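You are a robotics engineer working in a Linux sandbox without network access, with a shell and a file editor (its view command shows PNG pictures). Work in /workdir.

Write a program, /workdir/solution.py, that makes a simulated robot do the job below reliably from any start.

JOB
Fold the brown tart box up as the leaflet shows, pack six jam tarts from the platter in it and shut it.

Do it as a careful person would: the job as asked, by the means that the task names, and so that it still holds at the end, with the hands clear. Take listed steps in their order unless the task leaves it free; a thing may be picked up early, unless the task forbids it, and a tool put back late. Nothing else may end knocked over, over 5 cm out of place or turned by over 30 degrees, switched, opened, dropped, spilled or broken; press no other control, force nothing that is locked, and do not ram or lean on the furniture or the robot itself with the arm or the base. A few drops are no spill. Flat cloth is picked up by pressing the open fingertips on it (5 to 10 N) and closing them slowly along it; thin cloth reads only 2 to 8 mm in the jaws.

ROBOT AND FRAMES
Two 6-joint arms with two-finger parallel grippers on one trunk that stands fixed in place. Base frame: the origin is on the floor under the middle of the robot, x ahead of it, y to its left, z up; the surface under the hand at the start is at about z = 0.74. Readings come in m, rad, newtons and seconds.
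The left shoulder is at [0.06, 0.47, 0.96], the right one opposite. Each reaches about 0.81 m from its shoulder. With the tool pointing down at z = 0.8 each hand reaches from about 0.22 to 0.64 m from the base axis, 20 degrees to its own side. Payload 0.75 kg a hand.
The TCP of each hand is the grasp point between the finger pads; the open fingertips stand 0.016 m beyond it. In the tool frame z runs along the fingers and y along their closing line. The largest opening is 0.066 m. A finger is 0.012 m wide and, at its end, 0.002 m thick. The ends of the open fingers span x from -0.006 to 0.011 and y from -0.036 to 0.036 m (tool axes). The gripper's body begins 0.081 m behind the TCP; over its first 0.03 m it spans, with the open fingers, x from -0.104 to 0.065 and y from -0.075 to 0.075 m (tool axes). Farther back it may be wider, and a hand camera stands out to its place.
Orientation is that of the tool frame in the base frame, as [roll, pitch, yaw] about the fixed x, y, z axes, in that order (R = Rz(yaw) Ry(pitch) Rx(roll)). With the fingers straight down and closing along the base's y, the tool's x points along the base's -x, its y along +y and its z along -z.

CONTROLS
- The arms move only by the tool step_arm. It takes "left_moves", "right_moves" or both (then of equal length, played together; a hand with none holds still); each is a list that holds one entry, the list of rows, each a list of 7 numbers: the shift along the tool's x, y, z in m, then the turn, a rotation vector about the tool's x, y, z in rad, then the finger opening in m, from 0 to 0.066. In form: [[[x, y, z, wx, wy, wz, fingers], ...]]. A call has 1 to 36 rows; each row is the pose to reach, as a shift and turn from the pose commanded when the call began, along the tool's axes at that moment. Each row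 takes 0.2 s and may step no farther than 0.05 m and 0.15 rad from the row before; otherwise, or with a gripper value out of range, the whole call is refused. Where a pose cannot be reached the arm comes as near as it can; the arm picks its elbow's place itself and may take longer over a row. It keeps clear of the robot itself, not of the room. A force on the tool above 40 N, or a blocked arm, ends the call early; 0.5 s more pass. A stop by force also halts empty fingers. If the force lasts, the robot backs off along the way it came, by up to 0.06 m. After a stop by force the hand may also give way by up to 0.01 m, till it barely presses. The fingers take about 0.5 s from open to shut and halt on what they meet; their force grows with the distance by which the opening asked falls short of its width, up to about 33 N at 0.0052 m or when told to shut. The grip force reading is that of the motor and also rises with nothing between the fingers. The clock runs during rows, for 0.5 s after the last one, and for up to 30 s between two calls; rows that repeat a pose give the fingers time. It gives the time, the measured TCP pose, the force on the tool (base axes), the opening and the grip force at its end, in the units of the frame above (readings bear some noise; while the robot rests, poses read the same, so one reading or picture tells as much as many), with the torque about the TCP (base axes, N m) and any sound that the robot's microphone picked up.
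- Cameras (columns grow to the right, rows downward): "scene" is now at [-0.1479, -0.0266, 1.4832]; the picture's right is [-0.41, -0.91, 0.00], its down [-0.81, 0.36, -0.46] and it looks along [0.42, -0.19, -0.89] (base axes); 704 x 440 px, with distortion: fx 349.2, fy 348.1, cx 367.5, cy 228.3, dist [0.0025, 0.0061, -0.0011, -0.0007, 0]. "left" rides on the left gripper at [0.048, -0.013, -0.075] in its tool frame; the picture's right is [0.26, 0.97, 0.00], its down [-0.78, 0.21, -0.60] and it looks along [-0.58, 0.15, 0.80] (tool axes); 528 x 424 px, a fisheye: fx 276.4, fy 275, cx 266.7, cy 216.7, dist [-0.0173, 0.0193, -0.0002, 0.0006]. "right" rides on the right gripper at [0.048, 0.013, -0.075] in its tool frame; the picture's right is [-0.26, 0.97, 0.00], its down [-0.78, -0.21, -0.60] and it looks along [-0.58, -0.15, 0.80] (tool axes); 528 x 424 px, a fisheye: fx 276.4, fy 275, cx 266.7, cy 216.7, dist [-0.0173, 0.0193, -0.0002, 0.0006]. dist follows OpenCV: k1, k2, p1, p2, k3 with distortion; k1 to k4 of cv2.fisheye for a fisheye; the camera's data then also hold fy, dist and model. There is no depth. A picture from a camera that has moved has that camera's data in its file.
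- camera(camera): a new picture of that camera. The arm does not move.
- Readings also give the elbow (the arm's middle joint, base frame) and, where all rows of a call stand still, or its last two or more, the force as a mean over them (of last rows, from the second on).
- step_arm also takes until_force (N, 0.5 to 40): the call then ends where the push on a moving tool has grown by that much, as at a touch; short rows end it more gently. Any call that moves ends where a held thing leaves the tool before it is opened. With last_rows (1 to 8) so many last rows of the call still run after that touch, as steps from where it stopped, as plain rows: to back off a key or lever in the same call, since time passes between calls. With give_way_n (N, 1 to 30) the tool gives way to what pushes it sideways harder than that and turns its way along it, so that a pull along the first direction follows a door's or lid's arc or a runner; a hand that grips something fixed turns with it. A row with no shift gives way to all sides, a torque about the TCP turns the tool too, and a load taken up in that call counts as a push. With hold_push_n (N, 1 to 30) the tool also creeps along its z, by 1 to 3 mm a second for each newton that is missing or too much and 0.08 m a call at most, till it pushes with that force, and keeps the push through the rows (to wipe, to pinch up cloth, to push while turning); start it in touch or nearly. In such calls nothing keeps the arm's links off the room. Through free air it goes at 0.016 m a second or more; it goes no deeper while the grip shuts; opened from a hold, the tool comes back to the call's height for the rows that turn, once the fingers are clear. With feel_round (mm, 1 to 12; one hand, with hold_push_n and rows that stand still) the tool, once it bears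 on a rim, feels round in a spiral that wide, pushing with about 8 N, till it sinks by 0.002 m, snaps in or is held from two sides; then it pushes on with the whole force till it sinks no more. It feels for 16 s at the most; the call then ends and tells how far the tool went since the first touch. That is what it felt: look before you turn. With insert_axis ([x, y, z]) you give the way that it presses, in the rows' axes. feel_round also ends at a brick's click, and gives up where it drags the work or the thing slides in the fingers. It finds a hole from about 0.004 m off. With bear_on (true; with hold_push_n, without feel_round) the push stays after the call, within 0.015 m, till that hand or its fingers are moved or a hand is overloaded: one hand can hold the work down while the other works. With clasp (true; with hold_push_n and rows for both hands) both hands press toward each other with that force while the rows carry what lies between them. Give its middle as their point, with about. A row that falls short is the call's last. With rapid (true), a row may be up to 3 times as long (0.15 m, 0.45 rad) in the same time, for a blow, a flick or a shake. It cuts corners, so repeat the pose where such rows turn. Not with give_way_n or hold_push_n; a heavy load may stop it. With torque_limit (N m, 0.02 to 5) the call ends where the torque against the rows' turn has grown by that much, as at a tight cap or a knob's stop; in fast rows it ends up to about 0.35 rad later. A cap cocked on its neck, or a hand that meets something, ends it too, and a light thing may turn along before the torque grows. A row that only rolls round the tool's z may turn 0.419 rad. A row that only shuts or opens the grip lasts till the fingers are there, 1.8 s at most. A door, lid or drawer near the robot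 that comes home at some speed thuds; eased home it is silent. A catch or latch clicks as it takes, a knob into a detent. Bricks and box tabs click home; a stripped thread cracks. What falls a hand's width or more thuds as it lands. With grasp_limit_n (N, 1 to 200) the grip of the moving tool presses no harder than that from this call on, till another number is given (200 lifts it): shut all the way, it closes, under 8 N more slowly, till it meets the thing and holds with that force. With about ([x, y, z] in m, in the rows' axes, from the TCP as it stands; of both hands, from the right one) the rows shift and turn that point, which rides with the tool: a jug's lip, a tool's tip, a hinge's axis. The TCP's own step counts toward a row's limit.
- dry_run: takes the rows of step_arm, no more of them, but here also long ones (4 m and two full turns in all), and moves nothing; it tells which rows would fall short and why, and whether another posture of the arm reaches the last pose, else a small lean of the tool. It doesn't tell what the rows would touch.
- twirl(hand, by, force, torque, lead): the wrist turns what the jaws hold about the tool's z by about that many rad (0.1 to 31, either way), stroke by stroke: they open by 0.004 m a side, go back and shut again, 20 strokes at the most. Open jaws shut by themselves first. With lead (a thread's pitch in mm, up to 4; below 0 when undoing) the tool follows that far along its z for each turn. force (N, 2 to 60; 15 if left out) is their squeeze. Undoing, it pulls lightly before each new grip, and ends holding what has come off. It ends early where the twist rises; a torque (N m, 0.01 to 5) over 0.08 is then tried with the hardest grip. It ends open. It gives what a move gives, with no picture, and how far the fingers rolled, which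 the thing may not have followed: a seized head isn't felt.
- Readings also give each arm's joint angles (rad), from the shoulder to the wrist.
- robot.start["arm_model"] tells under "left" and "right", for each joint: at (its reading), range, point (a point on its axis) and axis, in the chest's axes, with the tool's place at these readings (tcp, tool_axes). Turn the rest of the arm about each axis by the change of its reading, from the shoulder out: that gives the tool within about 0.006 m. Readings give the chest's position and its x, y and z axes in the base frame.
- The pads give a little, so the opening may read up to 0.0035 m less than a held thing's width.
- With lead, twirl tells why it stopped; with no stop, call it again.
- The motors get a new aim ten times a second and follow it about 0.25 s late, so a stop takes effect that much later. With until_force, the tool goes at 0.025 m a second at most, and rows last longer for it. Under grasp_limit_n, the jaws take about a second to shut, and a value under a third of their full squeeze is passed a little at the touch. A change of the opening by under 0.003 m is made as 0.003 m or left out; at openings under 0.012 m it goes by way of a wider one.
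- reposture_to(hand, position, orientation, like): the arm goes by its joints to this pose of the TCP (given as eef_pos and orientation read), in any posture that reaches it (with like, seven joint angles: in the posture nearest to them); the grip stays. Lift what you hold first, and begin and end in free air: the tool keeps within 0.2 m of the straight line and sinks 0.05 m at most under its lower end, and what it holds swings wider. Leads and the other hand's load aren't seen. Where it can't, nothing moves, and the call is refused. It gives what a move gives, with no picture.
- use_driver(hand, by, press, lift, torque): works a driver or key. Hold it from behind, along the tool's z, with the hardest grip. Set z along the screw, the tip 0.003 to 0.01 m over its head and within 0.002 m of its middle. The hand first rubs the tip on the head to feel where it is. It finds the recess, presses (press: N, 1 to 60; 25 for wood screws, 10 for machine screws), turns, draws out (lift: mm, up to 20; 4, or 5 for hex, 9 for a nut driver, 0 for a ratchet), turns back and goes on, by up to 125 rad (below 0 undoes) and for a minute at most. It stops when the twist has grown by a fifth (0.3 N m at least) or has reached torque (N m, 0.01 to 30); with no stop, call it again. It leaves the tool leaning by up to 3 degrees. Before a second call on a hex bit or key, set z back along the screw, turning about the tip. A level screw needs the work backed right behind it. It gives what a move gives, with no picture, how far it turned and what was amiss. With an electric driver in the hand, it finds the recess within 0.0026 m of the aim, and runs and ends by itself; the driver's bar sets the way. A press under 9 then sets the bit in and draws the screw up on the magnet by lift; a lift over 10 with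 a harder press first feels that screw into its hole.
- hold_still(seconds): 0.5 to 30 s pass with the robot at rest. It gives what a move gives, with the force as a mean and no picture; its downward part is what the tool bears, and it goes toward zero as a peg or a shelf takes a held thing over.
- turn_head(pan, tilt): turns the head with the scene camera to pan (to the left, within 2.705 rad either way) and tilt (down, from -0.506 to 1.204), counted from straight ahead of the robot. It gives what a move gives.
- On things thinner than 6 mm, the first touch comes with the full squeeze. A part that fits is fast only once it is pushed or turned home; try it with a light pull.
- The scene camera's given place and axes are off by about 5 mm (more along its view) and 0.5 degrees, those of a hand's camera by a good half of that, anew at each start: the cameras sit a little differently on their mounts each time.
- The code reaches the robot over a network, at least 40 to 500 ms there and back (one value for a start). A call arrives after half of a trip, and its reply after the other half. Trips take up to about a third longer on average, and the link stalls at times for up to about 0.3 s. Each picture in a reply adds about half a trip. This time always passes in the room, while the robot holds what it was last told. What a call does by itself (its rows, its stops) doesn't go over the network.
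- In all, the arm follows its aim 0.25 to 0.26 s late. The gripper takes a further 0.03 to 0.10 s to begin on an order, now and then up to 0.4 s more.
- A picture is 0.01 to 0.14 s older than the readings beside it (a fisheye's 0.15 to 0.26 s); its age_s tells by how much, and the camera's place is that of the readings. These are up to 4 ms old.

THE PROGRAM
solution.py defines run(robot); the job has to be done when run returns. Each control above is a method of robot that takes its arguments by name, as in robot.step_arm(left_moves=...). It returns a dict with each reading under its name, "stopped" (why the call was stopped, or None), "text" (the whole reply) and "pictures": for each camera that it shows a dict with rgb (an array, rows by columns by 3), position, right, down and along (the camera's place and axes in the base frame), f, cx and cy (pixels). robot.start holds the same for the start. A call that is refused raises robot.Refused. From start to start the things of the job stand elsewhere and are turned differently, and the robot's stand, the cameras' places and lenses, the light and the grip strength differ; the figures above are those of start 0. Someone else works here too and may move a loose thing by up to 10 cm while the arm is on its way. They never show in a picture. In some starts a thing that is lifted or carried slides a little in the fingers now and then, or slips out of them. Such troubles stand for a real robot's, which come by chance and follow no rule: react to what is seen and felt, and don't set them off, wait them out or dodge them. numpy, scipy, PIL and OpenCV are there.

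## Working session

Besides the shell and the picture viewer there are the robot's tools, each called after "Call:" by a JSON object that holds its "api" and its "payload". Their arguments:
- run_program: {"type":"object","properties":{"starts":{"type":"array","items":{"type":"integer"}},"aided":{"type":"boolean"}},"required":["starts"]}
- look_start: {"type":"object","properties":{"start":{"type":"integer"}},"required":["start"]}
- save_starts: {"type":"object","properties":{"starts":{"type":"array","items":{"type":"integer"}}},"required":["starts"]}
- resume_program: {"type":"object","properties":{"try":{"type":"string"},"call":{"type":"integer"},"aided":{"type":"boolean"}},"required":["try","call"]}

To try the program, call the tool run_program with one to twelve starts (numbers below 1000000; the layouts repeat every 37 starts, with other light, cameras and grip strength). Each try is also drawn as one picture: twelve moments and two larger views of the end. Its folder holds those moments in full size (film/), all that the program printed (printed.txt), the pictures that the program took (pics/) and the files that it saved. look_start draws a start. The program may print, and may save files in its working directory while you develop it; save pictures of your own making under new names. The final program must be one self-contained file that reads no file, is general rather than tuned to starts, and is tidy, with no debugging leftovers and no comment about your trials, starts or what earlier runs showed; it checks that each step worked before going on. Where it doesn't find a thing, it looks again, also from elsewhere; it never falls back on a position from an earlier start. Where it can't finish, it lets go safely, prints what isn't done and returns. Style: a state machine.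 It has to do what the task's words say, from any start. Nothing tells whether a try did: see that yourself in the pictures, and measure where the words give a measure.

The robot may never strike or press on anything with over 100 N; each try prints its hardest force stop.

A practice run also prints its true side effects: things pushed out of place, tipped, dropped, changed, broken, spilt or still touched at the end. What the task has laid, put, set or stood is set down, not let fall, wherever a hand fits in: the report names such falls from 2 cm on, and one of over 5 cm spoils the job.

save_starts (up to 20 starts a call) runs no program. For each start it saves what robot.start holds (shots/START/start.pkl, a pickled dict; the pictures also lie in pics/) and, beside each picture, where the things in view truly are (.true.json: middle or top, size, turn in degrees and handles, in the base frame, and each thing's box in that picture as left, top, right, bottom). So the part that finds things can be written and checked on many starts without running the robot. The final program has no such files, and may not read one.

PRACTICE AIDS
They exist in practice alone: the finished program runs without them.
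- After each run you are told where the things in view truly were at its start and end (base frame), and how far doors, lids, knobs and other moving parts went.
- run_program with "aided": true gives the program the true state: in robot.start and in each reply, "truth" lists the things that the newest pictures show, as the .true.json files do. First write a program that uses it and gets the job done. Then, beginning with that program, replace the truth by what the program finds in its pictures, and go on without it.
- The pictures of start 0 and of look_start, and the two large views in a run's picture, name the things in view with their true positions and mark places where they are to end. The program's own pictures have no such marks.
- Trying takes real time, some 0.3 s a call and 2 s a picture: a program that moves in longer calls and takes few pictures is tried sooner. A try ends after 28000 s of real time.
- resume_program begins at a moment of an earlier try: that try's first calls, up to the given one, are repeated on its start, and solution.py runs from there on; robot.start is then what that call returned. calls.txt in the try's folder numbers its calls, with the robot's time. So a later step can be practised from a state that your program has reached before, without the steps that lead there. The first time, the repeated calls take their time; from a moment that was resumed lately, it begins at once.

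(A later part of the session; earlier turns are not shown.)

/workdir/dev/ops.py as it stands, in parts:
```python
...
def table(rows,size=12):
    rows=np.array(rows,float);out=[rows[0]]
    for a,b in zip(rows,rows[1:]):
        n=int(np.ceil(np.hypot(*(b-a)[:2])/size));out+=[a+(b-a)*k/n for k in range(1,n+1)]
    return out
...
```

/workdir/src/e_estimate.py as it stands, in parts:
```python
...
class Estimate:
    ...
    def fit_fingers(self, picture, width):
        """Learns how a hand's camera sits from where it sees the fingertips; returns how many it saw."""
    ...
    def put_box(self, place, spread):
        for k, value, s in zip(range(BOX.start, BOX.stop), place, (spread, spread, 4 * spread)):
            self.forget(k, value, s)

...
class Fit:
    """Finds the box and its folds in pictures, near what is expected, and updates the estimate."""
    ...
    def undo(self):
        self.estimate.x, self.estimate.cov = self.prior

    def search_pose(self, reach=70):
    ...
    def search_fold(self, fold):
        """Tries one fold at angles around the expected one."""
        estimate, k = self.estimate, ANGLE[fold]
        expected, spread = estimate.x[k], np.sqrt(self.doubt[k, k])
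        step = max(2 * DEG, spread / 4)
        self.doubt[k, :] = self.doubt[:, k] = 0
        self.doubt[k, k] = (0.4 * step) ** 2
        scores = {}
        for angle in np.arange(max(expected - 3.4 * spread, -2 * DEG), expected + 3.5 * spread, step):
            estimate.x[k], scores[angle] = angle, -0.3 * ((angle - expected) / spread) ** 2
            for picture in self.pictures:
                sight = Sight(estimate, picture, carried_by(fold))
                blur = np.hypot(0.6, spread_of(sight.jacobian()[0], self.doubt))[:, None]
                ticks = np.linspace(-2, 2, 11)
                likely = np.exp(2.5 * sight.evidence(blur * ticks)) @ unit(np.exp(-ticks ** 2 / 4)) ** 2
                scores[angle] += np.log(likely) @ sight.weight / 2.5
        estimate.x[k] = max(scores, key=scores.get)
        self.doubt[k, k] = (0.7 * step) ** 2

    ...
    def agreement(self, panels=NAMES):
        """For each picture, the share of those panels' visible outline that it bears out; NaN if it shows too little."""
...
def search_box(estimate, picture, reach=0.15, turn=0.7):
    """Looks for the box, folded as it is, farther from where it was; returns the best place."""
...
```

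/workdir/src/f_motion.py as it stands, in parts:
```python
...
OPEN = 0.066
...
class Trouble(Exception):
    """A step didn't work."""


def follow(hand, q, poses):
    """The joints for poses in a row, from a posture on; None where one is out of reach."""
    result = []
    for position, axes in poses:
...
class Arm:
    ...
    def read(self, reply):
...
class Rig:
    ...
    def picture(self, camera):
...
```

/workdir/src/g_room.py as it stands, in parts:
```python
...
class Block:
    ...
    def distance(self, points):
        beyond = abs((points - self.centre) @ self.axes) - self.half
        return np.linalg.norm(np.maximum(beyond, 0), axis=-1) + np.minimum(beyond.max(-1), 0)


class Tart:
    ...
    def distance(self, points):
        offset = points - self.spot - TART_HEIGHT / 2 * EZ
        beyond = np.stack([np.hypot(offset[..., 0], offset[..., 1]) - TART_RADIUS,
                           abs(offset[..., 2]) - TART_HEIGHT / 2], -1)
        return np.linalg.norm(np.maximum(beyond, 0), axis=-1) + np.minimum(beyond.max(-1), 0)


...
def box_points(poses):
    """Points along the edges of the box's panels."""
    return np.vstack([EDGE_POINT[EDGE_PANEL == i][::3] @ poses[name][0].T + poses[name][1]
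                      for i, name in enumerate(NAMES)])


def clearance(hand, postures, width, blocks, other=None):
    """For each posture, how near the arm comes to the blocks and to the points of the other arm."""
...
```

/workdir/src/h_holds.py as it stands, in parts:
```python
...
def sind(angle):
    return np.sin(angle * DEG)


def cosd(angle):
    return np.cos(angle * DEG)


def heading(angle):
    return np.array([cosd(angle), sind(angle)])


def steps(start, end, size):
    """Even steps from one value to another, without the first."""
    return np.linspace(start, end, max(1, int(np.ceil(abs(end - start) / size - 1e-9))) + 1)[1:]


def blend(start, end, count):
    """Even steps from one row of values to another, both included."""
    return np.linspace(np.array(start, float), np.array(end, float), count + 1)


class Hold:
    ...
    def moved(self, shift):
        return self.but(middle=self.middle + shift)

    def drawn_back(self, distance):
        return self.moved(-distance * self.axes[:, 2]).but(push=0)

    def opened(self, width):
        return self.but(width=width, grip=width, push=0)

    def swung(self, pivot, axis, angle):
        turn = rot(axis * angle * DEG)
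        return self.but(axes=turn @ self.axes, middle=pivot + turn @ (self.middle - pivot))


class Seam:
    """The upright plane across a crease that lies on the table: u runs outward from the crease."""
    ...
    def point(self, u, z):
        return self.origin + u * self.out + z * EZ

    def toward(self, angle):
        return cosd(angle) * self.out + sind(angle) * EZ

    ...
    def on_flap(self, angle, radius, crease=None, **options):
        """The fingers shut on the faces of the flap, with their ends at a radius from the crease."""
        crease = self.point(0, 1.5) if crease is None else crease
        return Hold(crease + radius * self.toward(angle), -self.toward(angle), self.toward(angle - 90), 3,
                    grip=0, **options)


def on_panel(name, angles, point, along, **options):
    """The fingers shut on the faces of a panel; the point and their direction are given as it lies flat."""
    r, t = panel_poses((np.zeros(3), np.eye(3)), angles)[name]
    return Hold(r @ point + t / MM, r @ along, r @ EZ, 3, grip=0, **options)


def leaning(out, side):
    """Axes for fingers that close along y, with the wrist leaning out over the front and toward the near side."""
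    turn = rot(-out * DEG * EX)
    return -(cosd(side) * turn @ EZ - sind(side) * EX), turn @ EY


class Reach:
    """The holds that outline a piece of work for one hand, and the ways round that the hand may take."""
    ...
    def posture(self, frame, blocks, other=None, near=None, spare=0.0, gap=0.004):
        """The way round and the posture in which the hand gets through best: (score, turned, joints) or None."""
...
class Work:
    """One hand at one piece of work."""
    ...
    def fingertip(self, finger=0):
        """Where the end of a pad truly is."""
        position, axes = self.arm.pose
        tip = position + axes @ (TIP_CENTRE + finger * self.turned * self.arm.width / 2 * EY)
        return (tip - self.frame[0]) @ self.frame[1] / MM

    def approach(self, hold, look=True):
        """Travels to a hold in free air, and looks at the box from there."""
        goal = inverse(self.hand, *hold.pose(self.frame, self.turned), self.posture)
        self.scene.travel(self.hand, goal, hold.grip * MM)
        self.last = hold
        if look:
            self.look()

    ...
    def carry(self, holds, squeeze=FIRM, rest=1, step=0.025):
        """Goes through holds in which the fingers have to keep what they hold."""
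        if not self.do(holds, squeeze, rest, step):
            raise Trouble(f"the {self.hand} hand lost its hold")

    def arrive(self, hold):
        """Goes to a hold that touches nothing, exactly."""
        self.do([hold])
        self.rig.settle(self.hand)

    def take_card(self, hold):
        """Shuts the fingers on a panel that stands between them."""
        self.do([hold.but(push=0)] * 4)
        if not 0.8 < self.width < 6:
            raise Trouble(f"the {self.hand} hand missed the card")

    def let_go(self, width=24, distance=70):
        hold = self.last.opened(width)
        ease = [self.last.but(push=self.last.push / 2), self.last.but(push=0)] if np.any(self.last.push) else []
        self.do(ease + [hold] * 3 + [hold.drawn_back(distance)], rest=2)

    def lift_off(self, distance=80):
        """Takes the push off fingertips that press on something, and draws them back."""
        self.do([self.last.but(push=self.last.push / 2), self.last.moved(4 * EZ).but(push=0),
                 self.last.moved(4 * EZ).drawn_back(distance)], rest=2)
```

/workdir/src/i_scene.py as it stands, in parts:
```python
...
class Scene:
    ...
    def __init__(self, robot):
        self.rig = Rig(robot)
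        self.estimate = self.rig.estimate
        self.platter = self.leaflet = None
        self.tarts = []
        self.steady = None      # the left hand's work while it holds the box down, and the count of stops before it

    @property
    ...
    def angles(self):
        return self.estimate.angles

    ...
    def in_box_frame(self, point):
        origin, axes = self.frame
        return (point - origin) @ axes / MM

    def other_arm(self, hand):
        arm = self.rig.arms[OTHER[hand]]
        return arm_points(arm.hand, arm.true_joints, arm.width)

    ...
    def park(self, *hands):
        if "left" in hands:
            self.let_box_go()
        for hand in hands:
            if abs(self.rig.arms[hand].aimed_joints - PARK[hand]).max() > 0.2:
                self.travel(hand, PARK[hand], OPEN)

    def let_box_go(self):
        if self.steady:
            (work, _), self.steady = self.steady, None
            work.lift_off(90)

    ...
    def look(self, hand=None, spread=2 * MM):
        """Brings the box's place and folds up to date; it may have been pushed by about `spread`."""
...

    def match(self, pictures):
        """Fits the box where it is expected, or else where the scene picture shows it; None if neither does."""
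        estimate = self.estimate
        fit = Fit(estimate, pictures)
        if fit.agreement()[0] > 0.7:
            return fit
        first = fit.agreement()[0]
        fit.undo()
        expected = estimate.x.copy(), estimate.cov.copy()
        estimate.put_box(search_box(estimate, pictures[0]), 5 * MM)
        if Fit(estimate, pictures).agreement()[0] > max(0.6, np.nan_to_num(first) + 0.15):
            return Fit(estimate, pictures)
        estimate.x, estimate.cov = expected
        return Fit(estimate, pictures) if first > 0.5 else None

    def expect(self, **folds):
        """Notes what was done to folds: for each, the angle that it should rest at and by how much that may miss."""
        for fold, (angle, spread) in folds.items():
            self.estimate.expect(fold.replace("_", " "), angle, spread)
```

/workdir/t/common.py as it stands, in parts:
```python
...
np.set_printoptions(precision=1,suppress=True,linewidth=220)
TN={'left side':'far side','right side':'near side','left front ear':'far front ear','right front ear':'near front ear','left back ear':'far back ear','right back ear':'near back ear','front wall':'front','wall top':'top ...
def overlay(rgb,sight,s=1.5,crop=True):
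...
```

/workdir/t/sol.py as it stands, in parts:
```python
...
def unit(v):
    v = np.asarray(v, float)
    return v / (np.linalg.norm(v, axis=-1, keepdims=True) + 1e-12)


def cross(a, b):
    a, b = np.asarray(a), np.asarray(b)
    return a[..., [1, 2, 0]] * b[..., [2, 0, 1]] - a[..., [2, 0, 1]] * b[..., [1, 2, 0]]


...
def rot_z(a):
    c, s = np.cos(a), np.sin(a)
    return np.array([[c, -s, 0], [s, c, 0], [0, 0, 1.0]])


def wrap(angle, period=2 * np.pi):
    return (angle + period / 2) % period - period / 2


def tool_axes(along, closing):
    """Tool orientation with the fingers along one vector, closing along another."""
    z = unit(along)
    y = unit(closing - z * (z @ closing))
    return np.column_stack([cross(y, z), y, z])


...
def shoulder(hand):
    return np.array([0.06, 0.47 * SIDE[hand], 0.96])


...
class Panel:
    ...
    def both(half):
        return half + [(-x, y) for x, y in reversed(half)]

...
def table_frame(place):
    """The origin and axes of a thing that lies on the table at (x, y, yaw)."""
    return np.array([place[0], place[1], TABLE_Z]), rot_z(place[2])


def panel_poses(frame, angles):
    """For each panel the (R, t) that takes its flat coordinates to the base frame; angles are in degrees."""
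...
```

```bash
cd /workdir; python - <<'EOF'
s=open('src/i_scene.py').read()
s=s[:s.index('    def match(self')]+'''    def match(self, pictures):
        """Fits the box where it is expected, or else where the scene picture shows it; None if neither does."""
        estimate = self.estimate
        near = Fit(estimate, pictures)
        if len(pictures) > 1 and near.agreement()[1] < 0.5:
            near.undo()
            near = Fit(estimate, pictures[:1])
        if near.agreement()[0] > 0.75:
            return near
        found_near = estimate.x, estimate.cov
        near.undo()
        estimate.put_box(search_box(estimate, pictures[0]), 5 * MM)
        far = Fit(estimate, pictures)
        if far.agreement()[0] > max(0.6, np.nan_to_num(near.agreement()[0]) + 0.1):
            return far
        if near.agreement()[0] > 0.5:
            estimate.x, estimate.cov = found_near
            return near
        near.undo()
        return None
'''
open('src/i_scene.py','w').write(s)
s=open('src/e_estimate.py').read()
s=s.replace("self.estimate.x, self.estimate.cov = self.prior\n","self.estimate.x, self.estimate.cov = (part.copy() for part in self.prior)\n")
s=s.replace("max(expected - 3.4 * spread, -2 * DEG)","max(expected - 3.4 * spread, min(expected, 0) - 4 * DEG)")
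open('src/e_estimate.py','w').write(s)
EOF
cat > src/j_placing.py <<'EOF'
# ---------------------------------------------------------------- putting the box where the hands reach it

NEAREST_X, RIGHTMOST_Y = 0.265, -0.72       # the box is kept within these, well on the bench


def apart(a, b):
    """How far two places of the box are from each other, a turn counted at the distance of its corners."""
    return np.linalg.norm((np.asarray(a) - b) * [1, 1, 0.2], axis=-1)


class Stage:
    """Pieces of work that share a place of the box, and the place where the arms do them best."""

    def __init__(self, place, reaches):
        self.place, self.reaches = np.array([place[0], place[1], place[2] * DEG]), reaches

    def choose(self, scene, reaches):
        """The nearest place to the best one that the box can be dragged to and that suits some work."""
        shifts = np.arange(-0.12, 0.121, 0.015)
        places = self.place + list(itertools.product(shifts, shifts, np.arange(-40, 41, 5) * DEG))
        places = places[np.argsort(apart(places, self.place))]
        flat, start = box_points(panel_poses(BASE, scene.angles)) - BASE[0], scene.estimate.place

        def outline(place):
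            return table_frame(place)[0] + flat @ rot_z(place[2]).T

        def room(place):
            return min(thing.distance(outline(place)).min() for thing in scene.things)

        on_the_way = min(room(start), 0.008) - 0.002
        for spare in (0.012, 0.004):
            order = list(range(len(reaches(scene.frame))))
            for place in places[apart(places, self.place) < 0.13]:
                low, frame = outline(place).min(0), table_frame(place)
                if low[0] < NEAREST_X or low[1] < RIGHTMOST_Y or room(place) < 0.006 + spare:
                    continue
                work = reaches(frame)
                failed = next((k for k in order if not work[k].posture(frame, scene.obstacles, spare=spare)), None)
                if failed is not None:
                    order.insert(0, order.pop(order.index(failed)))
                elif all(room(start + (place - start) * t) > on_the_way for t in (0.2, 0.4, 0.6, 0.8)):
                    return place
        return None

    def make_room(self, scene, reaches):
        """Sees to it that the box stands where the next piece of work can be done."""
        def suits():
            return all(reach.posture(scene.frame, scene.obstacles) for reach in reaches(scene.frame))

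        if scene.stage is not self:
            scene.stage, scene.target = self, self.choose(scene, self.reaches)
        for attempt in range(4):
            if suits() and (scene.target is None or attempt > 1 or apart(scene.estimate.place, scene.target) < 0.03):
                return
            if attempt or scene.target is None:
                scene.target = self.choose(scene, reaches if scene.target is None or attempt > 1 else self.reaches)
            if scene.target is None:
                break
            drag(scene, scene.target)
        if not suits():
            raise Trouble("there is no room to work on the box")


def drag(scene, target):
    """Slides the box to a place under the right hand's open fingertips."""
    def slide(y, closing):
        shift = scene.in_box_frame(table_frame(target)[0])
        turn = wrap(target[2] - scene.estimate.place[2]) / DEG
        pin = Hold((0, y, 3.5), -EZ, closing, 60, push=PIN)
        count = int(max(np.linalg.norm(shift) / 15, abs(turn) / 3.5)) + 2
        return [pin.swung(np.zeros(3), EZ, turn * t).moved(shift * t) for t in np.linspace(0, 1, count)]

    def reach(holds):
        return Reach("right", [holds[0].drawn_back(80), holds[0], holds[-1], holds[-1].drawn_back(80)])

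    scene.park("left")
    pins = itertools.product((0, -55, -240) if scene.angles["back"] < 5 else (0, -55), (EX, EY))
    pin = next((pin for pin in pins if reach(slide(*pin)).posture(scene.frame, scene.obstacles, spare=0.004)), None)
    if pin is None:
        raise Trouble("the box can't be reached to move it")
    work = Work(scene, reach(slide(*pin)))
    work.approach(slide(*pin)[0].drawn_back(80))
    holds = slide(*pin)
    way = holds[-1].middle - holds[0].middle
    push = 7 * way / max(np.linalg.norm(way), 10) - 21 * EZ
    work.do([holds[0].drawn_back(10), holds[0].drawn_back(1), holds[0]]
            + [hold.but(push=push) for hold in holds + holds[-1:]], rest=0)
    work.lift_off(100)
    scene.estimate.put_box(target, 10 * MM)
    scene.look("right")


# ---------------------------------------------------------------- learning the arms' errors

# Views of the flat blank: the hand camera's place, what it looks at, and its turn.
VIEWS = {"right": (((-100, 80, 200), (0, 60, 0), 35), ((80, 0, 170), (0, 40, 0), -35),
                   ((-50, -250, 200), (0, -200, 0), 75), ((0, -190, 130), (0, -90, 0), 0)),
         "left": (((0, 280, 240), (0, 80, 0), 0), ((-60, 220, 200), (0, 100, 0), 40),
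                  ((-70, 270, 170), (0, 100, 0), -30), ((-110, 210, 130), (-20, 110, 0), 90))}


def view_hold(hand, eye, target, turn):
    """The hold from which a hand's camera has a target just beyond the fingertips."""
    sight = tool_axes(np.array([-0.2, 0.15 * SIDE[hand], 0.9]), EY)
    axes = tool_axes(np.subtract(target, eye), rot_z(turn * DEG) @ EY) @ sight.T
    return Hold(eye + axes @ (-44, 13 * SIDE[hand], 91), axes[:, 2], axes[:, 1], 66)


def calibrate(scene, hand, views):
    """Looks at the box from several postures, which tells how the arm and its camera are off."""
    used = 0
    for view in views:
        reach = Reach(hand, [view_hold(hand, *view)], ways=(1,))
        if not reach.posture(scene.frame, scene.obstacles, gap=0.025):
            continue
        Work(scene, reach).approach(reach.holds[0], look=False)
        pictures = [scene.rig.picture("scene"), scene.rig.picture(hand)]
        scene.estimate.fit_fingers(pictures[1], scene.rig.arms[hand].width)
        fit = Fit(scene.estimate, pictures)
        if fit.agreement()[1] > 0.7:
            used += 1
        else:
            fit.undo()
            scene.look()
    return used
EOF
cat > src/k_tray.py <<'EOF'
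# ---------------------------------------------------------------- the side walls and their ears

SIDES = {1: "far", -1: "near"}


def ear_name(s, end):
    return f"{SIDES[s]} {'front' if end > 0 else 'back'} ear"


def pinch_seam(s, kind):
    """Where a flat flap is pinched up: the back ear, the side wall by that ear's edge, or by its own edge."""
    return {"ear": (Seam(s * 114, -EAR_Y, -EY, 51.4), 8), "lever": (Seam(s * SIDE_X, -106, s * EX, 41.6), 12),
            "wall": (Seam(s * SIDE_X, -70, s * EX, 43.5), 12)}[kind]


def pinch_reach(s, kind):
    seam, inset = pinch_seam(s, kind)
    return Reach("right", [seam.hold(-inset, z, lean, min(66, seam.length + inset + 5))
                           for z, lean in ((70, 0), (3.5, -3), (3.5, 20), (3.5, 40))])


def pinch_up(scene, s, kind):
    """One fingertip pins the card inside a crease; the other pad takes the flap's edge and rolls it up."""
    (seam, inset), fold = pinch_seam(s, kind), ear_name(s, -1) if kind == "ear" else SIDES[s] + " side"
    squeeze, most = (5 if kind == "ear" else 10), (40 if kind == "wall" else 38)

    def pinned(lean, width, grip=None, push=PIN, z=3.5):
        return seam.hold(-inset, z, lean, min(66, width), grip=grip, push=push)

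    work = Work(scene, pinch_reach(s, kind))
    work.approach(pinned(0, seam.length + inset + 5, push=0, z=70))
    angle = scene.angles[fold]
    span = inset + seam.length * cosd(angle) + 1.5 * sind(angle)
    lean = -1.8 / (span + 5) / DEG
    work.arrive(pinned(lean, span + 5, push=0, z=7))
    work.do([pinned(lean, span + 5, push=0, z=4)] + [pinned(lean, span + 5)] * 3
            + [pinned(lean, span, span - 8)] * 6, squeeze, rest=0)
    held = work.width
    kept = work.do([pinned(a, held - max(a, 0) * 0.08, held - 11) for a in steps(lean, 24, 3.5)], squeeze, rest=0)
    held, lean = work.width, 24
    if kept:
        kept = work.do([pinned(a, held - (a - 24) * 0.15, held - 12) for a in steps(24, most, 4)], 5)
        held, lean = work.width, most
    if kept:
        inset = (seam.origin - work.fingertip(-1)) @ seam.out
        work.do([pinned(a, held, held - 9) for a in steps(most, most - 20, 6)], 5, rest=0)
        lean = most - 20
    work.do([pinned(lean, held + 3, push=PIN / 2), pinned(lean, held + 6, push=0, z=6),
             pinned(lean, held + 12, push=0, z=15), pinned(lean, held + 12, push=0, z=65)], 5, rest=2)
    scene.estimate.expect(ear_name(s, -1), scene.angles[ear_name(s, -1)], 5)
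    scene.estimate.expect(fold, angle + 13, 9)
    scene.look("right", 6 * MM)


def wall_seam(s):
    return Seam(s * SIDE_X, -EAR_Y, s * EX, 43.5)


def crease_reach(s):
    seam = wall_seam(s)
    return Reach("right", [seam.hold(-3, 70, 0, 52), seam.hold(-3, 5, 0, 52), seam.on_flap(115, 20),
                           seam.on_flap(137, 15)])


def crease_side(scene, s, most=137):
    """Clamps a raised side wall across its ear's hinge and folds it far over, so that it stays up."""
    seam, fold = wall_seam(s), SIDES[s] + " side"
    work = Work(scene, crease_reach(s))
    work.approach(seam.hold(-3, 70, 0, 52))
    angle = scene.angles[fold]
    wide, radius = seam.length * cosd(angle) + 14, max(seam.length * (1 - sind(angle)), 14)
    work.arrive(seam.hold(-3, 5.5, 0, wide))
    work.do([seam.hold(-3 + 1.5 * t, 5.5 + (radius - 5.5) * t * t, 0, wide + (3 - wide) * t,
                       grip=max(0, wide - (3 + wide) * t)) for t in steps(0, 1, 1 / 8)], rest=2)
    if 0.8 < work.width < 7:
        radius = work.fingertip()[2] - 8.5
        work.do([seam.on_flap(a, radius) for a in [*steps(90, most - 6, 5), most - 6, *steps(most - 6, most, 2)]])
        work.do([seam.on_flap(a, radius + 5) for a in steps(most, 82, 6.5)], rest=0)
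        scene.estimate.expect(fold, 74, 6)
    else:
        scene.estimate.expect(fold, angle + 10, 12)
    work.let_go(26, 60)
    scene.estimate.expect(ear_name(s, -1), 10, 8)
    scene.look("right", 8 * MM)


# The sweeping fingertip's way round a corner, inward of the side wall and beyond its end, and the hand's lean.
SWEEP = ((-24, 7, 4), (-17, 16, 4), (-9, 23, 4), (0, 27, 4), (9, 27, 4), (17, 23, 5), (24, 16, 5), (29, 8, 6),
         (32, 0, 7), (34, -7, 8), (35, -13, 9), (35, -18, 10), (34, -22, 11))
SWEEP_BACK = ((33, -10, 9), (31, 4, 7), (29, 18, 6), (27, 30, 5))


def corner_hold(s, end, inward, beyond, lean, z=3.5, push=PIN):
    """One fingertip pins the floor near a corner; the other stands as from a pair of compasses."""
    span = np.array([-s * (inward - 30), end * (beyond + 30), 0.0])
    seam = Seam(s * (SIDE_X - 30), end * (EAR_Y - 30), unit(span))
    return seam.hold(0, z, lean, min(66, np.linalg.norm(span)), push=push)


def sweep_reach(s, end):
    return Reach("right", [corner_hold(s, end, *SWEEP[0], z=80)] + [corner_hold(s, end, *key) for key in SWEEP[::3]])


def sweep_ear(scene, s, end):
    """Sweeps an ear round its hinge into the box."""
    work = Work(scene, sweep_reach(s, end))
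    work.approach(corner_hold(s, end, *SWEEP[0], z=80, push=0))
    work.arrive(corner_hold(s, end, *SWEEP[0], z=8, push=0))
    work.do([corner_hold(s, end, *SWEEP[0], z=4, push=0)]
            + [corner_hold(s, end, *key) for key in SWEEP[:1] + SWEEP + SWEEP[-1:] * 3 + SWEEP_BACK], rest=0)
    work.do([corner_hold(s, end, *SWEEP_BACK[-1], z=z, push=push) for z, push in ((3.5, PIN / 2), (6, 0), (80, 0))],
            rest=2)
    scene.estimate.expect(ear_name(s, end), 64, 12)
    scene.estimate.expect(SIDES[s] + " side", scene.angles[SIDES[s] + " side"], 3)
    scene.look("right", 5 * MM)


def pin_reach(frame):
    """The left fingertips on the flat front wall, leaning toward their shoulder as far as it takes."""
    spot = np.array([0, 125, 3.5])
    way = ((shoulder("left") - frame[0]) @ frame[1] - spot * MM) * [1, 1, 0]
    lean = np.clip(np.arcsin(min((np.linalg.norm(way) - 0.56) / 0.216, 1)) / DEG, 15, 42)
    pin = Hold(spot, -(cosd(lean) * EZ + sind(lean) * unit(way)), cross(way, EZ), 10, push=PIN)
    return Reach("left", [pin.drawn_back(80), pin])


def hold_box_down(scene, reach):
    """Has the left hand press on the box, and keep pressing while the right one works."""
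    if scene.steady and scene.steady[1] == scene.rig.stops and scene.steady[0].arm.force[2] > 8:
        return
    scene.let_box_go()
    if clearance("left", [scene.rig.arms["left"].true_joints], OPEN, [TABLE], scene.other_arm("left"))[0] < 0.05 \
            or not reach.posture(scene.frame, scene.obstacles, scene.other_arm("left"), gap=0.03):
        scene.park("right")
    work, hold = Work(scene, reach), reach.holds[-1]
    work.approach(reach.holds[0])
    work.arrive(hold.moved(7 * EZ).but(push=0))
    work.do([hold.moved(2 * EZ).but(push=0), hold.but(push=hold.push / 2), hold, hold])
    scene.steady = (work, scene.rig.stops)
    if abs(work.fingertip()[2] - hold.middle[2]) > 6:
        raise Trouble("the left hand doesn't bear on the box")


def vee_hold(s, ear, extra=0):
    """The fingers astride a back corner, one on the side wall and one on the ear."""
    side, name = SIDES[s] + " side", ear_name(s, -1)
    poses = panel_poses((np.zeros(3), np.eye(3)), {side: 88, name: ear})
    a, b, apex = (poses[panel][1] / MM + poses[panel][0] @ (s * (SIDE_X + 26), y - EAR_Y, -1.5)
                  for panel, y in ((side, 34), (name, -34), (side, 0)))
    up = poses[side][0] @ (s * EX)
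    across = cross(up, unit(b - a))
    return Hold((a + b) / 2 + 10 * across * np.sign(across @ (apex - a)), -up, b - a,
                min(66, np.linalg.norm(b - a) + extra))


def vee_entry(s, side, ear):
    return vee_hold(s, ear, 6).moved((s * (43.5 * cosd(side) + 7), -8, 0))


def squeeze_reach(s):
    first = vee_entry(s, 74, 66)
    return Reach("right", [first.drawn_back(55), first] + [vee_hold(s, ear) for ear in (66, 120, 165)])


def squeeze_ear(scene, s, most):
    """Squeezes a back ear against its side wall, so that it stays square and the back wall can pass it."""
    side, name = SIDES[s] + " side", ear_name(s, -1)
    work = Work(scene, squeeze_reach(s))
    work.approach(vee_entry(s, scene.angles[side], scene.angles[name]).drawn_back(55))
    ear = scene.angles[name]
    first = vee_entry(s, scene.angles[side], ear)
    work.arrive(first)
    work.do([first.moved(-s * 10 * EX)] + [vee_hold(s, a, -2) for a in steps(ear, 115, 5)]
            + [vee_hold(s, a, np.interp(a, (140, most), (-2, 0))) for a in steps(115, most, 5)], rest=2)
    work.do([vee_hold(s, a) for a in steps(most, 85, 8)] + [first, first.drawn_back(55)], rest=2)
    scene.estimate.expect(name, 87, 8)
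    scene.estimate.expect(side, scene.angles[side], 4)
    scene.look("right", 3 * MM)


def tray_reaches(frame):
    return ([pin_reach(frame)] + [reach(s) for s in SIDES for reach in (crease_reach, squeeze_reach)]
            + [pinch_reach(s, kind) for s in SIDES for kind in ("ear", "lever", "wall")]
            + [sweep_reach(s, end) for s in SIDES for end in (1, -1)])


# ---------------------------------------------------------------- breaking the long creases

def side_hold(s, angle, y, lean, radius, **options):
    """The fingers shut on a side wall from above, the wrist leaning toward the front."""
    return on_panel(SIDES[s] + " side", {SIDES[s] + " side": angle}, (s * (SIDE_X + radius), y, 0),
                    (-s * cosd(lean), -sind(lean), 0), **options)


def tipped_forward(side, angle):
    return side_hold(-1, side, 76, -6, 17, push=16 * min(1, angle / 15)).swung((0, FRONT_Y, 1.5), -EX, angle)


def front_crease_reach():
    first = tipped_forward(74, 0).opened(24)
    return Reach("right", [first.drawn_back(70), first, tipped_forward(74, 31), tipped_forward(74, 62)])


def break_front_crease(scene, most=62):
    """Tips the box over its front crease by the near side wall, so that the front wall stands off the table."""
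    work = Work(scene, front_crease_reach())
    work.approach(tipped_forward(scene.angles["near side"], 0).opened(24).drawn_back(70))
    side = scene.angles["near side"]
    work.do([tipped_forward(side, 0).opened(24)], rest=0)
    work.take_card(tipped_forward(side, 0))
    scene.estimate.expect("front", 22, 9)
    work.carry([tipped_forward(side, a) for a in [*steps(0, most, 5), most, most, *steps(most, 0, 6)]], rest=0)
    work.let_go()
    scene.estimate.expect("near side", side, 3)
    scene.look("right", 8 * MM)


def curl_holds(front, most=118, out=20):
    """From astride the raised front flap: clamping its inner wall, and folding that over with its crease on the table."""
    seam, slant = Seam(-30, FRONT_Y, EY), front + out
    crease, down, up = seam.point(0, 1.5) + 49.8 * seam.toward(front), seam.point(49.8, 1.5), seam.point(46, 14)
    wide, radius = 37.3 * cosd(slant) + 5 * sind(slant) + 9, 39.3 - 37.3 * sind(slant)
    along, closing = -seam.toward(90 - out), seam.toward(-out)
    start = crease + 4 * seam.toward(front) + 3.5 * seam.toward(front + 90)
    end = crease - radius * along - 1.5 * closing
    clamp = [Hold(start + (end - start) * t * t, along, closing, wide + (3 - wide) * t, -1,
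                  grip=max(0, wide - (3 + wide) * t)) for t in np.linspace(0, 1, 8)]
    fold = ([seam.on_flap(90 - out + (10 + out) * t, radius, crease + (down - crease) * t, push=12 * t)
             for t in steps(0, 1, 1 / 6)]
            + [seam.on_flap(a, radius, down, push=12) for a in [100, 100, *steps(100, most, 5), most, most]])
    back = [seam.on_flap(most + (105 - most) * t, radius, down + (up - down) * t * t) for t in steps(0, 1, 1 / 6)]
    return clamp, fold, back


def curl_reach():
    clamp, fold, _ = curl_holds(24)
    return Reach("right", [clamp[0].drawn_back(50), clamp[0], fold[3], fold[-1]])


def curl_inner_wall(scene):
    work = Work(scene, curl_reach())
    work.approach(curl_holds(scene.angles["front"])[0][0].drawn_back(50))
    clamp, fold, back = curl_holds(scene.angles["front"])
    work.arrive(clamp[0])
    work.do(clamp[1:], rest=2)
    scene.estimate.expect("front", 15, 5)
    scene.estimate.expect("inner", 50, 14)
    if 0.8 < work.width < 7:
        work.do(fold + back, rest=0)
    work.let_go(22, 65)
    scene.estimate.expect("top", 1, 2)
    scene.look("right", 8 * MM)


def tipped_back(ear, angle, side=80):
    hold = on_panel("near front ear", {"near side": side, "near front ear": ear}, (-SIDE_X - 18, EAR_Y + 30, 0),
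                    (cosd(12), -sind(12), 0), push=np.interp(angle, (68, 82), (0, 16)))
    return hold.swung((0, BACK_Y, 1.5), EX, angle).moved(np.interp(angle, (0, 15, 65, 80), (0, 2, 2, 0)) * EZ)


def back_crease_reach():
    first = tipped_back(66, 0, 74).opened(24)
    return Reach("right", [first.drawn_back(70), first, tipped_back(66, 46), tipped_back(66, 92)])


def break_back_crease(scene, most=92):
    """Tips the tray up over its back crease by a front ear, so that the lid stands off the table."""
    def first():
        return tipped_back(scene.angles["near front ear"], 0, scene.angles["near side"])

    work = Work(scene, back_crease_reach())
    work.approach(first().opened(24).drawn_back(70))
    ear = scene.angles["near front ear"]
    work.do([first().opened(24)], rest=0)
    work.take_card(first())
    scene.estimate.expect("back", 24, 9)
    work.carry([tipped_back(ear, a) for a in [*steps(0, most, 5), most, most, *steps(most, 0, 6)]])
    work.let_go()
    for fold, angle in (("near front ear", ear), ("near side", scene.angles["near side"]), ("lid", -1)):
        scene.estimate.expect(fold, angle, 4)
    scene.look("right", 8 * MM)
EOF
cat > src/l_front.py <<'EOF'
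# ---------------------------------------------------------------- the double front wall

# The left hand rolls the curled flap up and over with one fingertip, pushes the near side wall in with the other,
# and then turns about the first until it stands astride the wall.  A row holds the front, top and inner folds,
# the fingertip's radius on the inner wall and its x, the hand's lean outward and sideways, its twist, the opening,
# the push on the inner wall and the push across the box.
ROLL = np.array([(15, 1, 57, 20, -66, 37, 10, 2, 66, 0, 0),
                 (19, 3, 75, 20, -66, 33, 16, 6, 66, 2, 0),
                 (32, 5, 84, 20, -66, 26, 26, 13, 66, 3.5, 0),
                 (60, 6, 87, 20, -65, 16, 34, 18, 66, 4, 0),
                 (61, 6, 87, 20, -62, 16, 36, 18, 42, 4, 1.2),
                 (90, 6, 88, 20, -62, 16, 34, 18, 42, 5, 1.2),
                 (90, 9, 105, 22, -62, 17, 28, 20, 41, 7, 1.2),
                 (90, 9, 107, 23, -62, 18, 24, 15, 62, 7, 0),
                 (90, 9, 107, 23, -62, 22, 18, -30, 66, 7, 0),
                 (90, 9, 107, 23, -62, 26, 14, -90, 66, 7, 0),
                 (90, 9, 110, 23, -62, 27, 14, -90, 34, 7, 0)])
# Then it closes on the wall: the top and inner folds, the radius, the leans, the outer pad's gap and the push.
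TUCK = np.array([(9, 110, 25, 27, 14, 4, 7), (15, 130, 26, 22, 15, 1, 8), (30, 135, 26, 13, 18, 0, 8),
                 (57, 123, 26, 5, 21, 1, 6), (57, 123, 22, 4, 21, 1, 6)])


def on_inner_wall(front, top, inner, radius):
    """The y and z of a point on the inner wall's outer face."""
    total = front + top + inner
    return ((FRONT_Y, 1.5) + 43 * heading(front) + 6.8 * heading(front + top) + radius * heading(total)
            + 1.5 * heading(total - 90))


def roll_hold(front, top, inner, radius, x, out, side, twist, width, push, across, lead=0):
    total = front + top + inner
    along, closing = -unit([-np.tan(side * DEG), np.tan(out * DEG), 1]), rot_z(twist * DEG) @ EX
    normal = np.r_[0, heading(total - 90)]
    tip = np.r_[x, on_inner_wall(front, top, inner, radius)]
    tip += (lead + 5 * abs(tool_axes(along, closing)[:, 0] @ normal)) * normal
    return Hold(tip, along, closing, width, 1, push=np.r_[across, push * heading(min(total + 78, 262))])


def tuck_hold(top, inner, radius, out, side, gap, push):
    (y, z), (along, closing) = on_inner_wall(90, top, inner, radius), leaning(out, side)
    return Hold((-62, y, z), along, -closing, (FRONT_Y + 1.5 + gap - y) / cosd(out), 1, push=-push * EZ)


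def astride(width, x=-50, z=9, gap=0, out=7, side=23, **options):
    """The left fingers astride the front wall, with the outer pad's end at a gap from it."""
    along, closing = leaning(out, side)
    return Hold((x, FRONT_Y + 1.5 + gap, z), along, -closing, width, -1, **options)


def ridge_hold(z, push=0):
    """Both right fingertips side by side on the front wall's top."""
    return Hold((48, FRONT_Y - 4.7, z), -unit([np.tan(6 * DEG), np.tan(2 * DEG), 1]), rot_z(122 * DEG) @ EY, 12,
                push=push)


def far_side_hold(angle, push=36):
    return side_hold(1, angle, -35, -18, 13, push=push)


def front_reaches():
    """The right hand on the far side wall, the left one on the front flap, the right one on the ridge."""
    side, first = far_side_hold(78).opened(26), roll_hold(*ROLL[0], lead=12)
    return [Reach("right", [side.drawn_back(70), side, far_side_hold(91)]),
            Reach("left", [first.drawn_back(55), first] + [roll_hold(*row) for row in ROLL[2:]]
                  + [tuck_hold(*TUCK[-1]), astride(38, gap=6), astride(30, gap=6).drawn_back(70)]),
            Reach("right", [ridge_hold(100), ridge_hold(45)])]


def through(rows, hold, count=5):
    return [hold(*row) for a, b in zip(rows, rows[1:]) for row in [*blend(a, b, count), b]]


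def roll_front_wall(scene):
    """Raises the front wall over the ears and folds its inner wall down; returns the left hand, which clamps both."""
    reaches = front_reaches()
    scene.park("left")
    right, side = Work(scene, reaches[0]), scene.angles["far side"] + 4
    right.approach(far_side_hold(side).opened(26).drawn_back(70))
    right.arrive(far_side_hold(side).opened(26))
    right.take_card(far_side_hold(side))
    right.do([far_side_hold(side)] * 2, rest=2)

    left, rows = Work(scene, reaches[1]), ROLL.copy()
    left.approach(roll_hold(*rows[0], lead=12).drawn_back(55))
    rows[0, :3] = [scene.angles[fold] for fold in ("front", "top", "inner")]
    rows[1, :3] = np.maximum(rows[1, :3], rows[0, :3] + (2, 0, 8))
    left.arrive(roll_hold(*rows[0], lead=12))
    for fold, angle in (("front", 50), ("top", 15), ("inner", 75)):
        scene.estimate.expect(fold, angle, 15)
    left.do(through(rows[:4], roll_hold, 4))
    right.frame = left.frame
    right.do([far_side_hold(a) for a in steps(side, 91, 5)])
    left.do(through(rows[3:7], roll_hold, 4))
    left.do(through(rows[6:], roll_hold))
    left.do(through(TUCK[:4], tuck_hold), 12)
    last = tuck_hold(*TUCK[-1])
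    left.do([last.but(grip=19)] * 2 + [last.but(grip=0)] * 5)
    if not 7 < left.width < 13:
        raise Trouble("the inner wall didn't fold down against the front wall")
    right.do([far_side_hold(90)], rest=0)
    right.let_go(26)
    for fold, angle, spread in (("front", 90, 1), ("top", 54, 8), ("inner", 123, 8), ("far side", 88, 2),
                                ("near side", 87, 2), ("far front ear", 90, 1), ("near front ear", 90, 1)):
        scene.estimate.expect(fold, angle, spread)
    return left


class RidgePress:
    """The right hand pressing on the front wall's narrow top, steered so that it stays there."""

    def __init__(self, scene):
        self.work, self.offset = Work(scene, front_reaches()[2]), np.zeros(3)
        self.work.approach(ridge_hold(100), look=False)

    def aim(self):
        self.work.look(5 * MM)
        self.work.arrive(ridge_hold(57))
        self.offset[:] = 0

    def press(self, pushes):
        """Returns the height of the fingertips."""
        for push in pushes:
            hold = ridge_hold(47.5, push)
            self.work.do([hold.moved(self.offset)] * 2)
            tip = self.work.fingertip()
            if tip[2] < 42:
                self.work.do([hold.but(push=0).moved(-8 * EY), ridge_hold(100)], rest=2)
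                raise Slip("the right hand slid off the front wall")
            self.offset[:2] -= 0.8 * (tip - hold.middle)[:2]
        return tip[2]

    def lift(self):
        self.work.do([ridge_hold(47.5, 16).moved(self.offset), ridge_hold(52), ridge_hold(100)], rest=2)


def latch_front_wall(scene, left):
    """Breaks the top's crease and brings the tabs down into their slots; True once they have clicked home."""
    ridge, clamped = RidgePress(scene), tuck_hold(*TUCK[-1])
    for attempt in range(4):
        try:
            if attempt != 1:
                ridge.aim()
                left.frame = scene.frame
                left.do([clamped.but(grip=8)] * 5)
                high = ridge.press((12, 22, 30, 37, 44))
                left.do([astride(w, -62, 24, out=4, side=21) for w in (15, 15, 15, 22, 22, 22)])
                for push in (44, 48, 52, 56):
                    if ridge.press([push]) < high - 3:
                        break
                left.do([astride(38, -62, 24, 6, 4, 21), astride(38, z=22, gap=6), astride(38, gap=6)], rest=2)
                left.do([astride(32, gap=3), astride(26)])
                ridge.lift()
            left.do([astride(w) for w in (22, 18, 14)] + [astride(9.8, out=5, grip=0)] * 4)
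            clamped = astride(9.8, out=4)
            left.do([clamped.opened(13)] * 3)
            for fold, angle in (("top", 73), ("inner", 106)):
                scene.estimate.expect(fold, angle, 6)
            ridge.aim()
            scene.rig.heard = ""
            ridge.press((12, 22, 32))
            if "click" in scene.rig.heard:
                left.do([astride(30, gap=8)] * 3)
                ridge.press((40, 48))
                ridge.lift()
                left.do([astride(30, gap=8).drawn_back(70)], rest=2)
                return True
            ridge.lift()
        except Slip:
            left.do([clamped.but(grip=0)] * 4)
    return False
EOF
python - <<'EOF'
s=open('/workdir/src/f_motion.py').read()
s=s.replace('''    """A step didn't work."""
''','''    """A step didn't work."""


class Slip(Trouble):
    """Fingertips slid off what they pressed on."""
''')
open('/workdir/src/f_motion.py','w').write(s)
s=open('/workdir/src/i_scene.py').read()
s=s.replace('''        self.tarts = []
''','''        self.tarts = []
        self.stage = self.target = None         # the stage of the work, and the place chosen for the box in it
''')
open('/workdir/src/i_scene.py','w').write(s)
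EOF
for r in 115 130 133 134; do echo "== $r"; grep -v "^==\|look\|aided" runs/${r}_*/printed.txt | sed 's/far front ear/ffe/g; s/near front ear/nfe/g; s/near back ear/nbe/g; s/far back ear/fbe/g; s/near side/ns/g; s/far side/fs/g; s/ tilt 0//; s/  */ /g; s/ \(top\|front\|inner\|nbe\|fbe\|ns\|fs\|nfe\|ffe\)=[-0-9.]*//g; s/box=.*//; s/(\[0.*//' | cut -c1-130 | (if [ $r = 115 ]; then head -4; elif [ $r = 130 ]; then tail -17; else cat; fi); done
```

```text
== 115
319 15 [-69.2 90.2 27.3] w 14.5 sq 1.9 F [-5. 4. 3.] [90.6, 69.3, 97.3, 88.1] [0.409, -0.207] -6.0 0
321 22 [-65.4 89.7 25.7] w 22.5 sq 0.4 F [-4. 7. 2.] [90.5, 73.7, 84.4, 88.4] [0.409, -0.207] -6.0 0
323 press 44 [49.4 95.8 47.7] w 11.0 sq 0.1 F [-6. -3. 28.] [90.3, 85.2, 75.5, 88.9] [0.409, -0.207] -6.0 0
325 press 48 [49.4 96. 47.6] w 11.0 sq 0.0 F [-6. -1. 31.] [89.9, 86.8, 73.6, 89.0] [0.409, -0.207] -6.0 0
== 130
400 597s {'near wing': 112} in [ -84.3 -239.7 159.4] w 2.0 sq 33.1 F [ 1. -2. -1.] near wing=110.1 flap=-33.7 lid=-6.2 
402 601s {'near wing': 56, 'back': np.float64(24.5)} in [-106.8 -287.6 98.2] w 1.8 sq 32.5 F [-1. -0. 0.] near wing=56.5 flap=-14.
412 612s open in [ 20.1 -339.1 77.6] w 27.8 sq 0.1 F [ 3. -1. -3.] flap=-14.9 lid=-3.4 far wing=53.1 
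414 614s grip in [ 20.2 -337.5 90.8] w 1.8 sq 32.6 F [ 1. -1. -1.] flap=-15.2 lid=-3.3 far wing=53.1 
416 617s {'flap': 40} in [ 20.1 -330.6 103.9] w 2.0 sq 33.2 F [ 2. -1. 0.] flap=37.6 lid=-1.9 
418 620s {'back': 10, 'flap': 75} in [ 19.9 -340.3 47.3] w 2.0 sq 33.0 F [-1. -1. 1.] flap=73.6 lid=-1.9 far wing=53.1 near wing=5
420 623s {'flap': 122} in [ 18.9 -326.3 44.5] w 2.0 sq 33.5 F [-2. 0. 0.] flap=120.9 lid=-1.8 far wing=53.1 near wing=56.5 
422 626s {'flap': 70} in [ 18.5 -342. 45.6] w 1.8 sq 32.8 F [-3. -0. 1.] flap=70.2 lid=-2.2 far wing=53.1 near wing=56.5 
428 in [ -85.8 -254.5 10.4] w 65.8 sq 0.1 F [ 0. -1. 3.] ['-', -2.8, '-', 56.5, 62.4] 
431 176 [ -60.6 -254.4 3.7] w 16.3 sq 4.4 F [-0. 1. 17.] ['-', 0.0, '-', 172.0, 62.4] 
433 free [ -81.2 -254.7 97.9] w 60.5 sq 0.0 F [ 1. -0. -3.] ['-', -0.4, '-', 92.3, 62.4] 
436 in [ -1.8 -332.9 9.4] w 66.0 sq 0.0 F [0. 1. 1.] ['-', -0.6, 53.1, 92.3, 62.4] 
439 180 [ -1.8 -308.8 5.1] w 15.5 sq 1.9 F [-4. -2. 30.] ['-', -0.0, 53.1, 92.3, 172.0] 
441 free [ -0. -326.5 98.2] w 59.7 sq 0.1 F [ 0. 0. -2.] ['-', -0.4, 53.1, 92.3, 94.5] 
451 grip [ 104.1 -255.1 20. ] w 1.8 sq 32.7 F [ 2. 1. 17.] ['-', -1.0, 53.1, '-', 94.5] 
453 up [ 96.2 -90.6 155.7] w 1.8 sq 33.0 F [-5. -5. 1.] ['-', 9.0, 78.0, '-', 94.5] 
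456 697s left in [-53.7 97.2 48.9] w 64.5 sq 0.0 F [-1. 0. 22.] 
== 133
597 946s brace in [-53. 96.9 49.3] w 63.8 sq 0.1 F [-2. 2. 18.] 
[10.8 97.1 49. ]
605 90 [ 0.4 -107. 212.4] w 24.3 sq 0.1 F [-2. -1. -0.] [83.7, 8.1, 92.9, 90.7, 65.5] 
607 158 [40.8 20.1 96.8] w 24.3 sq 0.1 F [-3. -3. 1.] ['-', 68.0, 92.9, 90.7, 65.5] 
614 caught [-35.1 91.1 82.9] w 43.7 sq 0.2 F [ 0. -0. 2.] [90.6, 76.7, 92.9, 90.7, 65.5] 
619 stop [ -29.6 -107.4 31.3] w 60.2 sq 0.2 F [-2. -2. 2.] [90.6, 77.3, 92.9, 90.7, 65.5] 
621 push 196 [-33.5 76.4 75.7] w 43.7 sq 0.5 F [-5. 9. 1.] [90.2, 78.3, 92.9, 90.7, 66.3] 
623 push 188 [-31.1 70.3 73.7] w 44.0 sq 0.4 F [-6. 8. 0.] [89.4, 79.5, 92.8, 90.7, 79.6] 
625 push 183 [-28.6 67.5 72.3] w 44.0 sq 0.3 F [-4. 11. 1.] [87.7, 81.5, 92.8, 90.7, 85.2] 
627 down [-28. 65.8 70.4] w 44.2 sq 1.9 F [-1. 6. 11.] [86.0, 83.6, 92.8, 90.7, 85.8] 
629 out [-36.8 88.9 70.3] w 44.0 sq 1.0 F [ 4. -7. 0.] [87.9, 82.2, 92.8, 90.6, 73.8] 
631 home [-31.9 84.1 68.5] w 44.5 sq 2.3 F [-4. 6. 26.] [86.0, 84.4, 92.6, 90.4, 70.2] 
634 off [ -30.5 -163.6 123.8] w 60.2 sq 0.1 F [-0. 0. -3.] [82.5, 66.4, 92.4, 90.3, 65.9] 
636 later [ -30.5 -163.6 123.8] w 60.2 sq 0.1 F [-0. 0. -3.] [49.4, 49.2, '-', 90.3, 65.9] 
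637 later [ -30.5 -163.6 123.8] w 60.2 sq 0.1 F [-0. 0. -3.] [49.4, 49.2, '-', 90.3, 65.9] 
== 134
621 push 195 [-33.3 74.8 80.5] w 44.0 sq 0.7 F [-6. 8. 2.] [90.0, 76.8, '-', '-', 69.4] 
[0. 0. 0.] [ -29.3 -107.1 31.6]
623 push 186 [-30.9 66.9 78. ] w 44.0 sq 1.7 F [-5. 10. 1.] [88.6, 78.5, '-', '-', 88.0] 
[-1.5 -2.6 0. ] [ -29.1 -107.2 31.5]
625 push 181 [-30.3 60.8 76.4] w 44.0 sq 1.0 F [-4. 10. 1.] [86.4, 80.8, '-', '-', 100.0] 
[-5.2 -5.9 0. ] [ -28.9 -107.9 31.3]
627 push 178 [-30.1 58.6 76. ] w 44.2 sq 1.7 F [-4. 10. 0.] [86.4, 80.9, '-', '-', 105.5] 
[-9.5 -8. 0. ] [ -28.8 -107.8 31.2]
629 push 178 [-31.6 58.3 71.8] w 44.0 sq 1.9 F [ 5. -2. 3.] [85.9, 82.7, '-', '-', 107.8] 
[-13.9 -10.8 0. ] [ -28.6 -108. 31.2]
631 down [-32.4 58. 62. ] w 44.0 sq 1.0 F [1. 5. 4.] [86.3, 86.0, '-', '-', 110.3] 
633 out [-38.8 83. 69.3] w 43.7 sq 0.5 F [ 4. -8. -2.] [86.2, '-', '-', '-', 88.9] 
635 home [-37. 85. 38.8] w 44.5 sq 2.5 F [0. 0. 7.] [87.9, '-', '-', '-', 86.5] 
638 off [ -29.6 -164.8 123. ] w 60.2 sq 0.1 F [-1. 0. -2.] [86.5, 87.1, 91.4, 89.4, 89.1] 
640 later [ -29.6 -164.8 123. ] w 60.2 sq 0.1 F [-1. 0. -2.] [86.5, 87.1, 91.4, 89.4, 89.1] 
641 later [ -29.6 -164.8 123. ] w 60.2 sq 0.1 F [-1. 0. -2.] [86.5, 87.1, 91.4, 89.4, 89.1] 
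```

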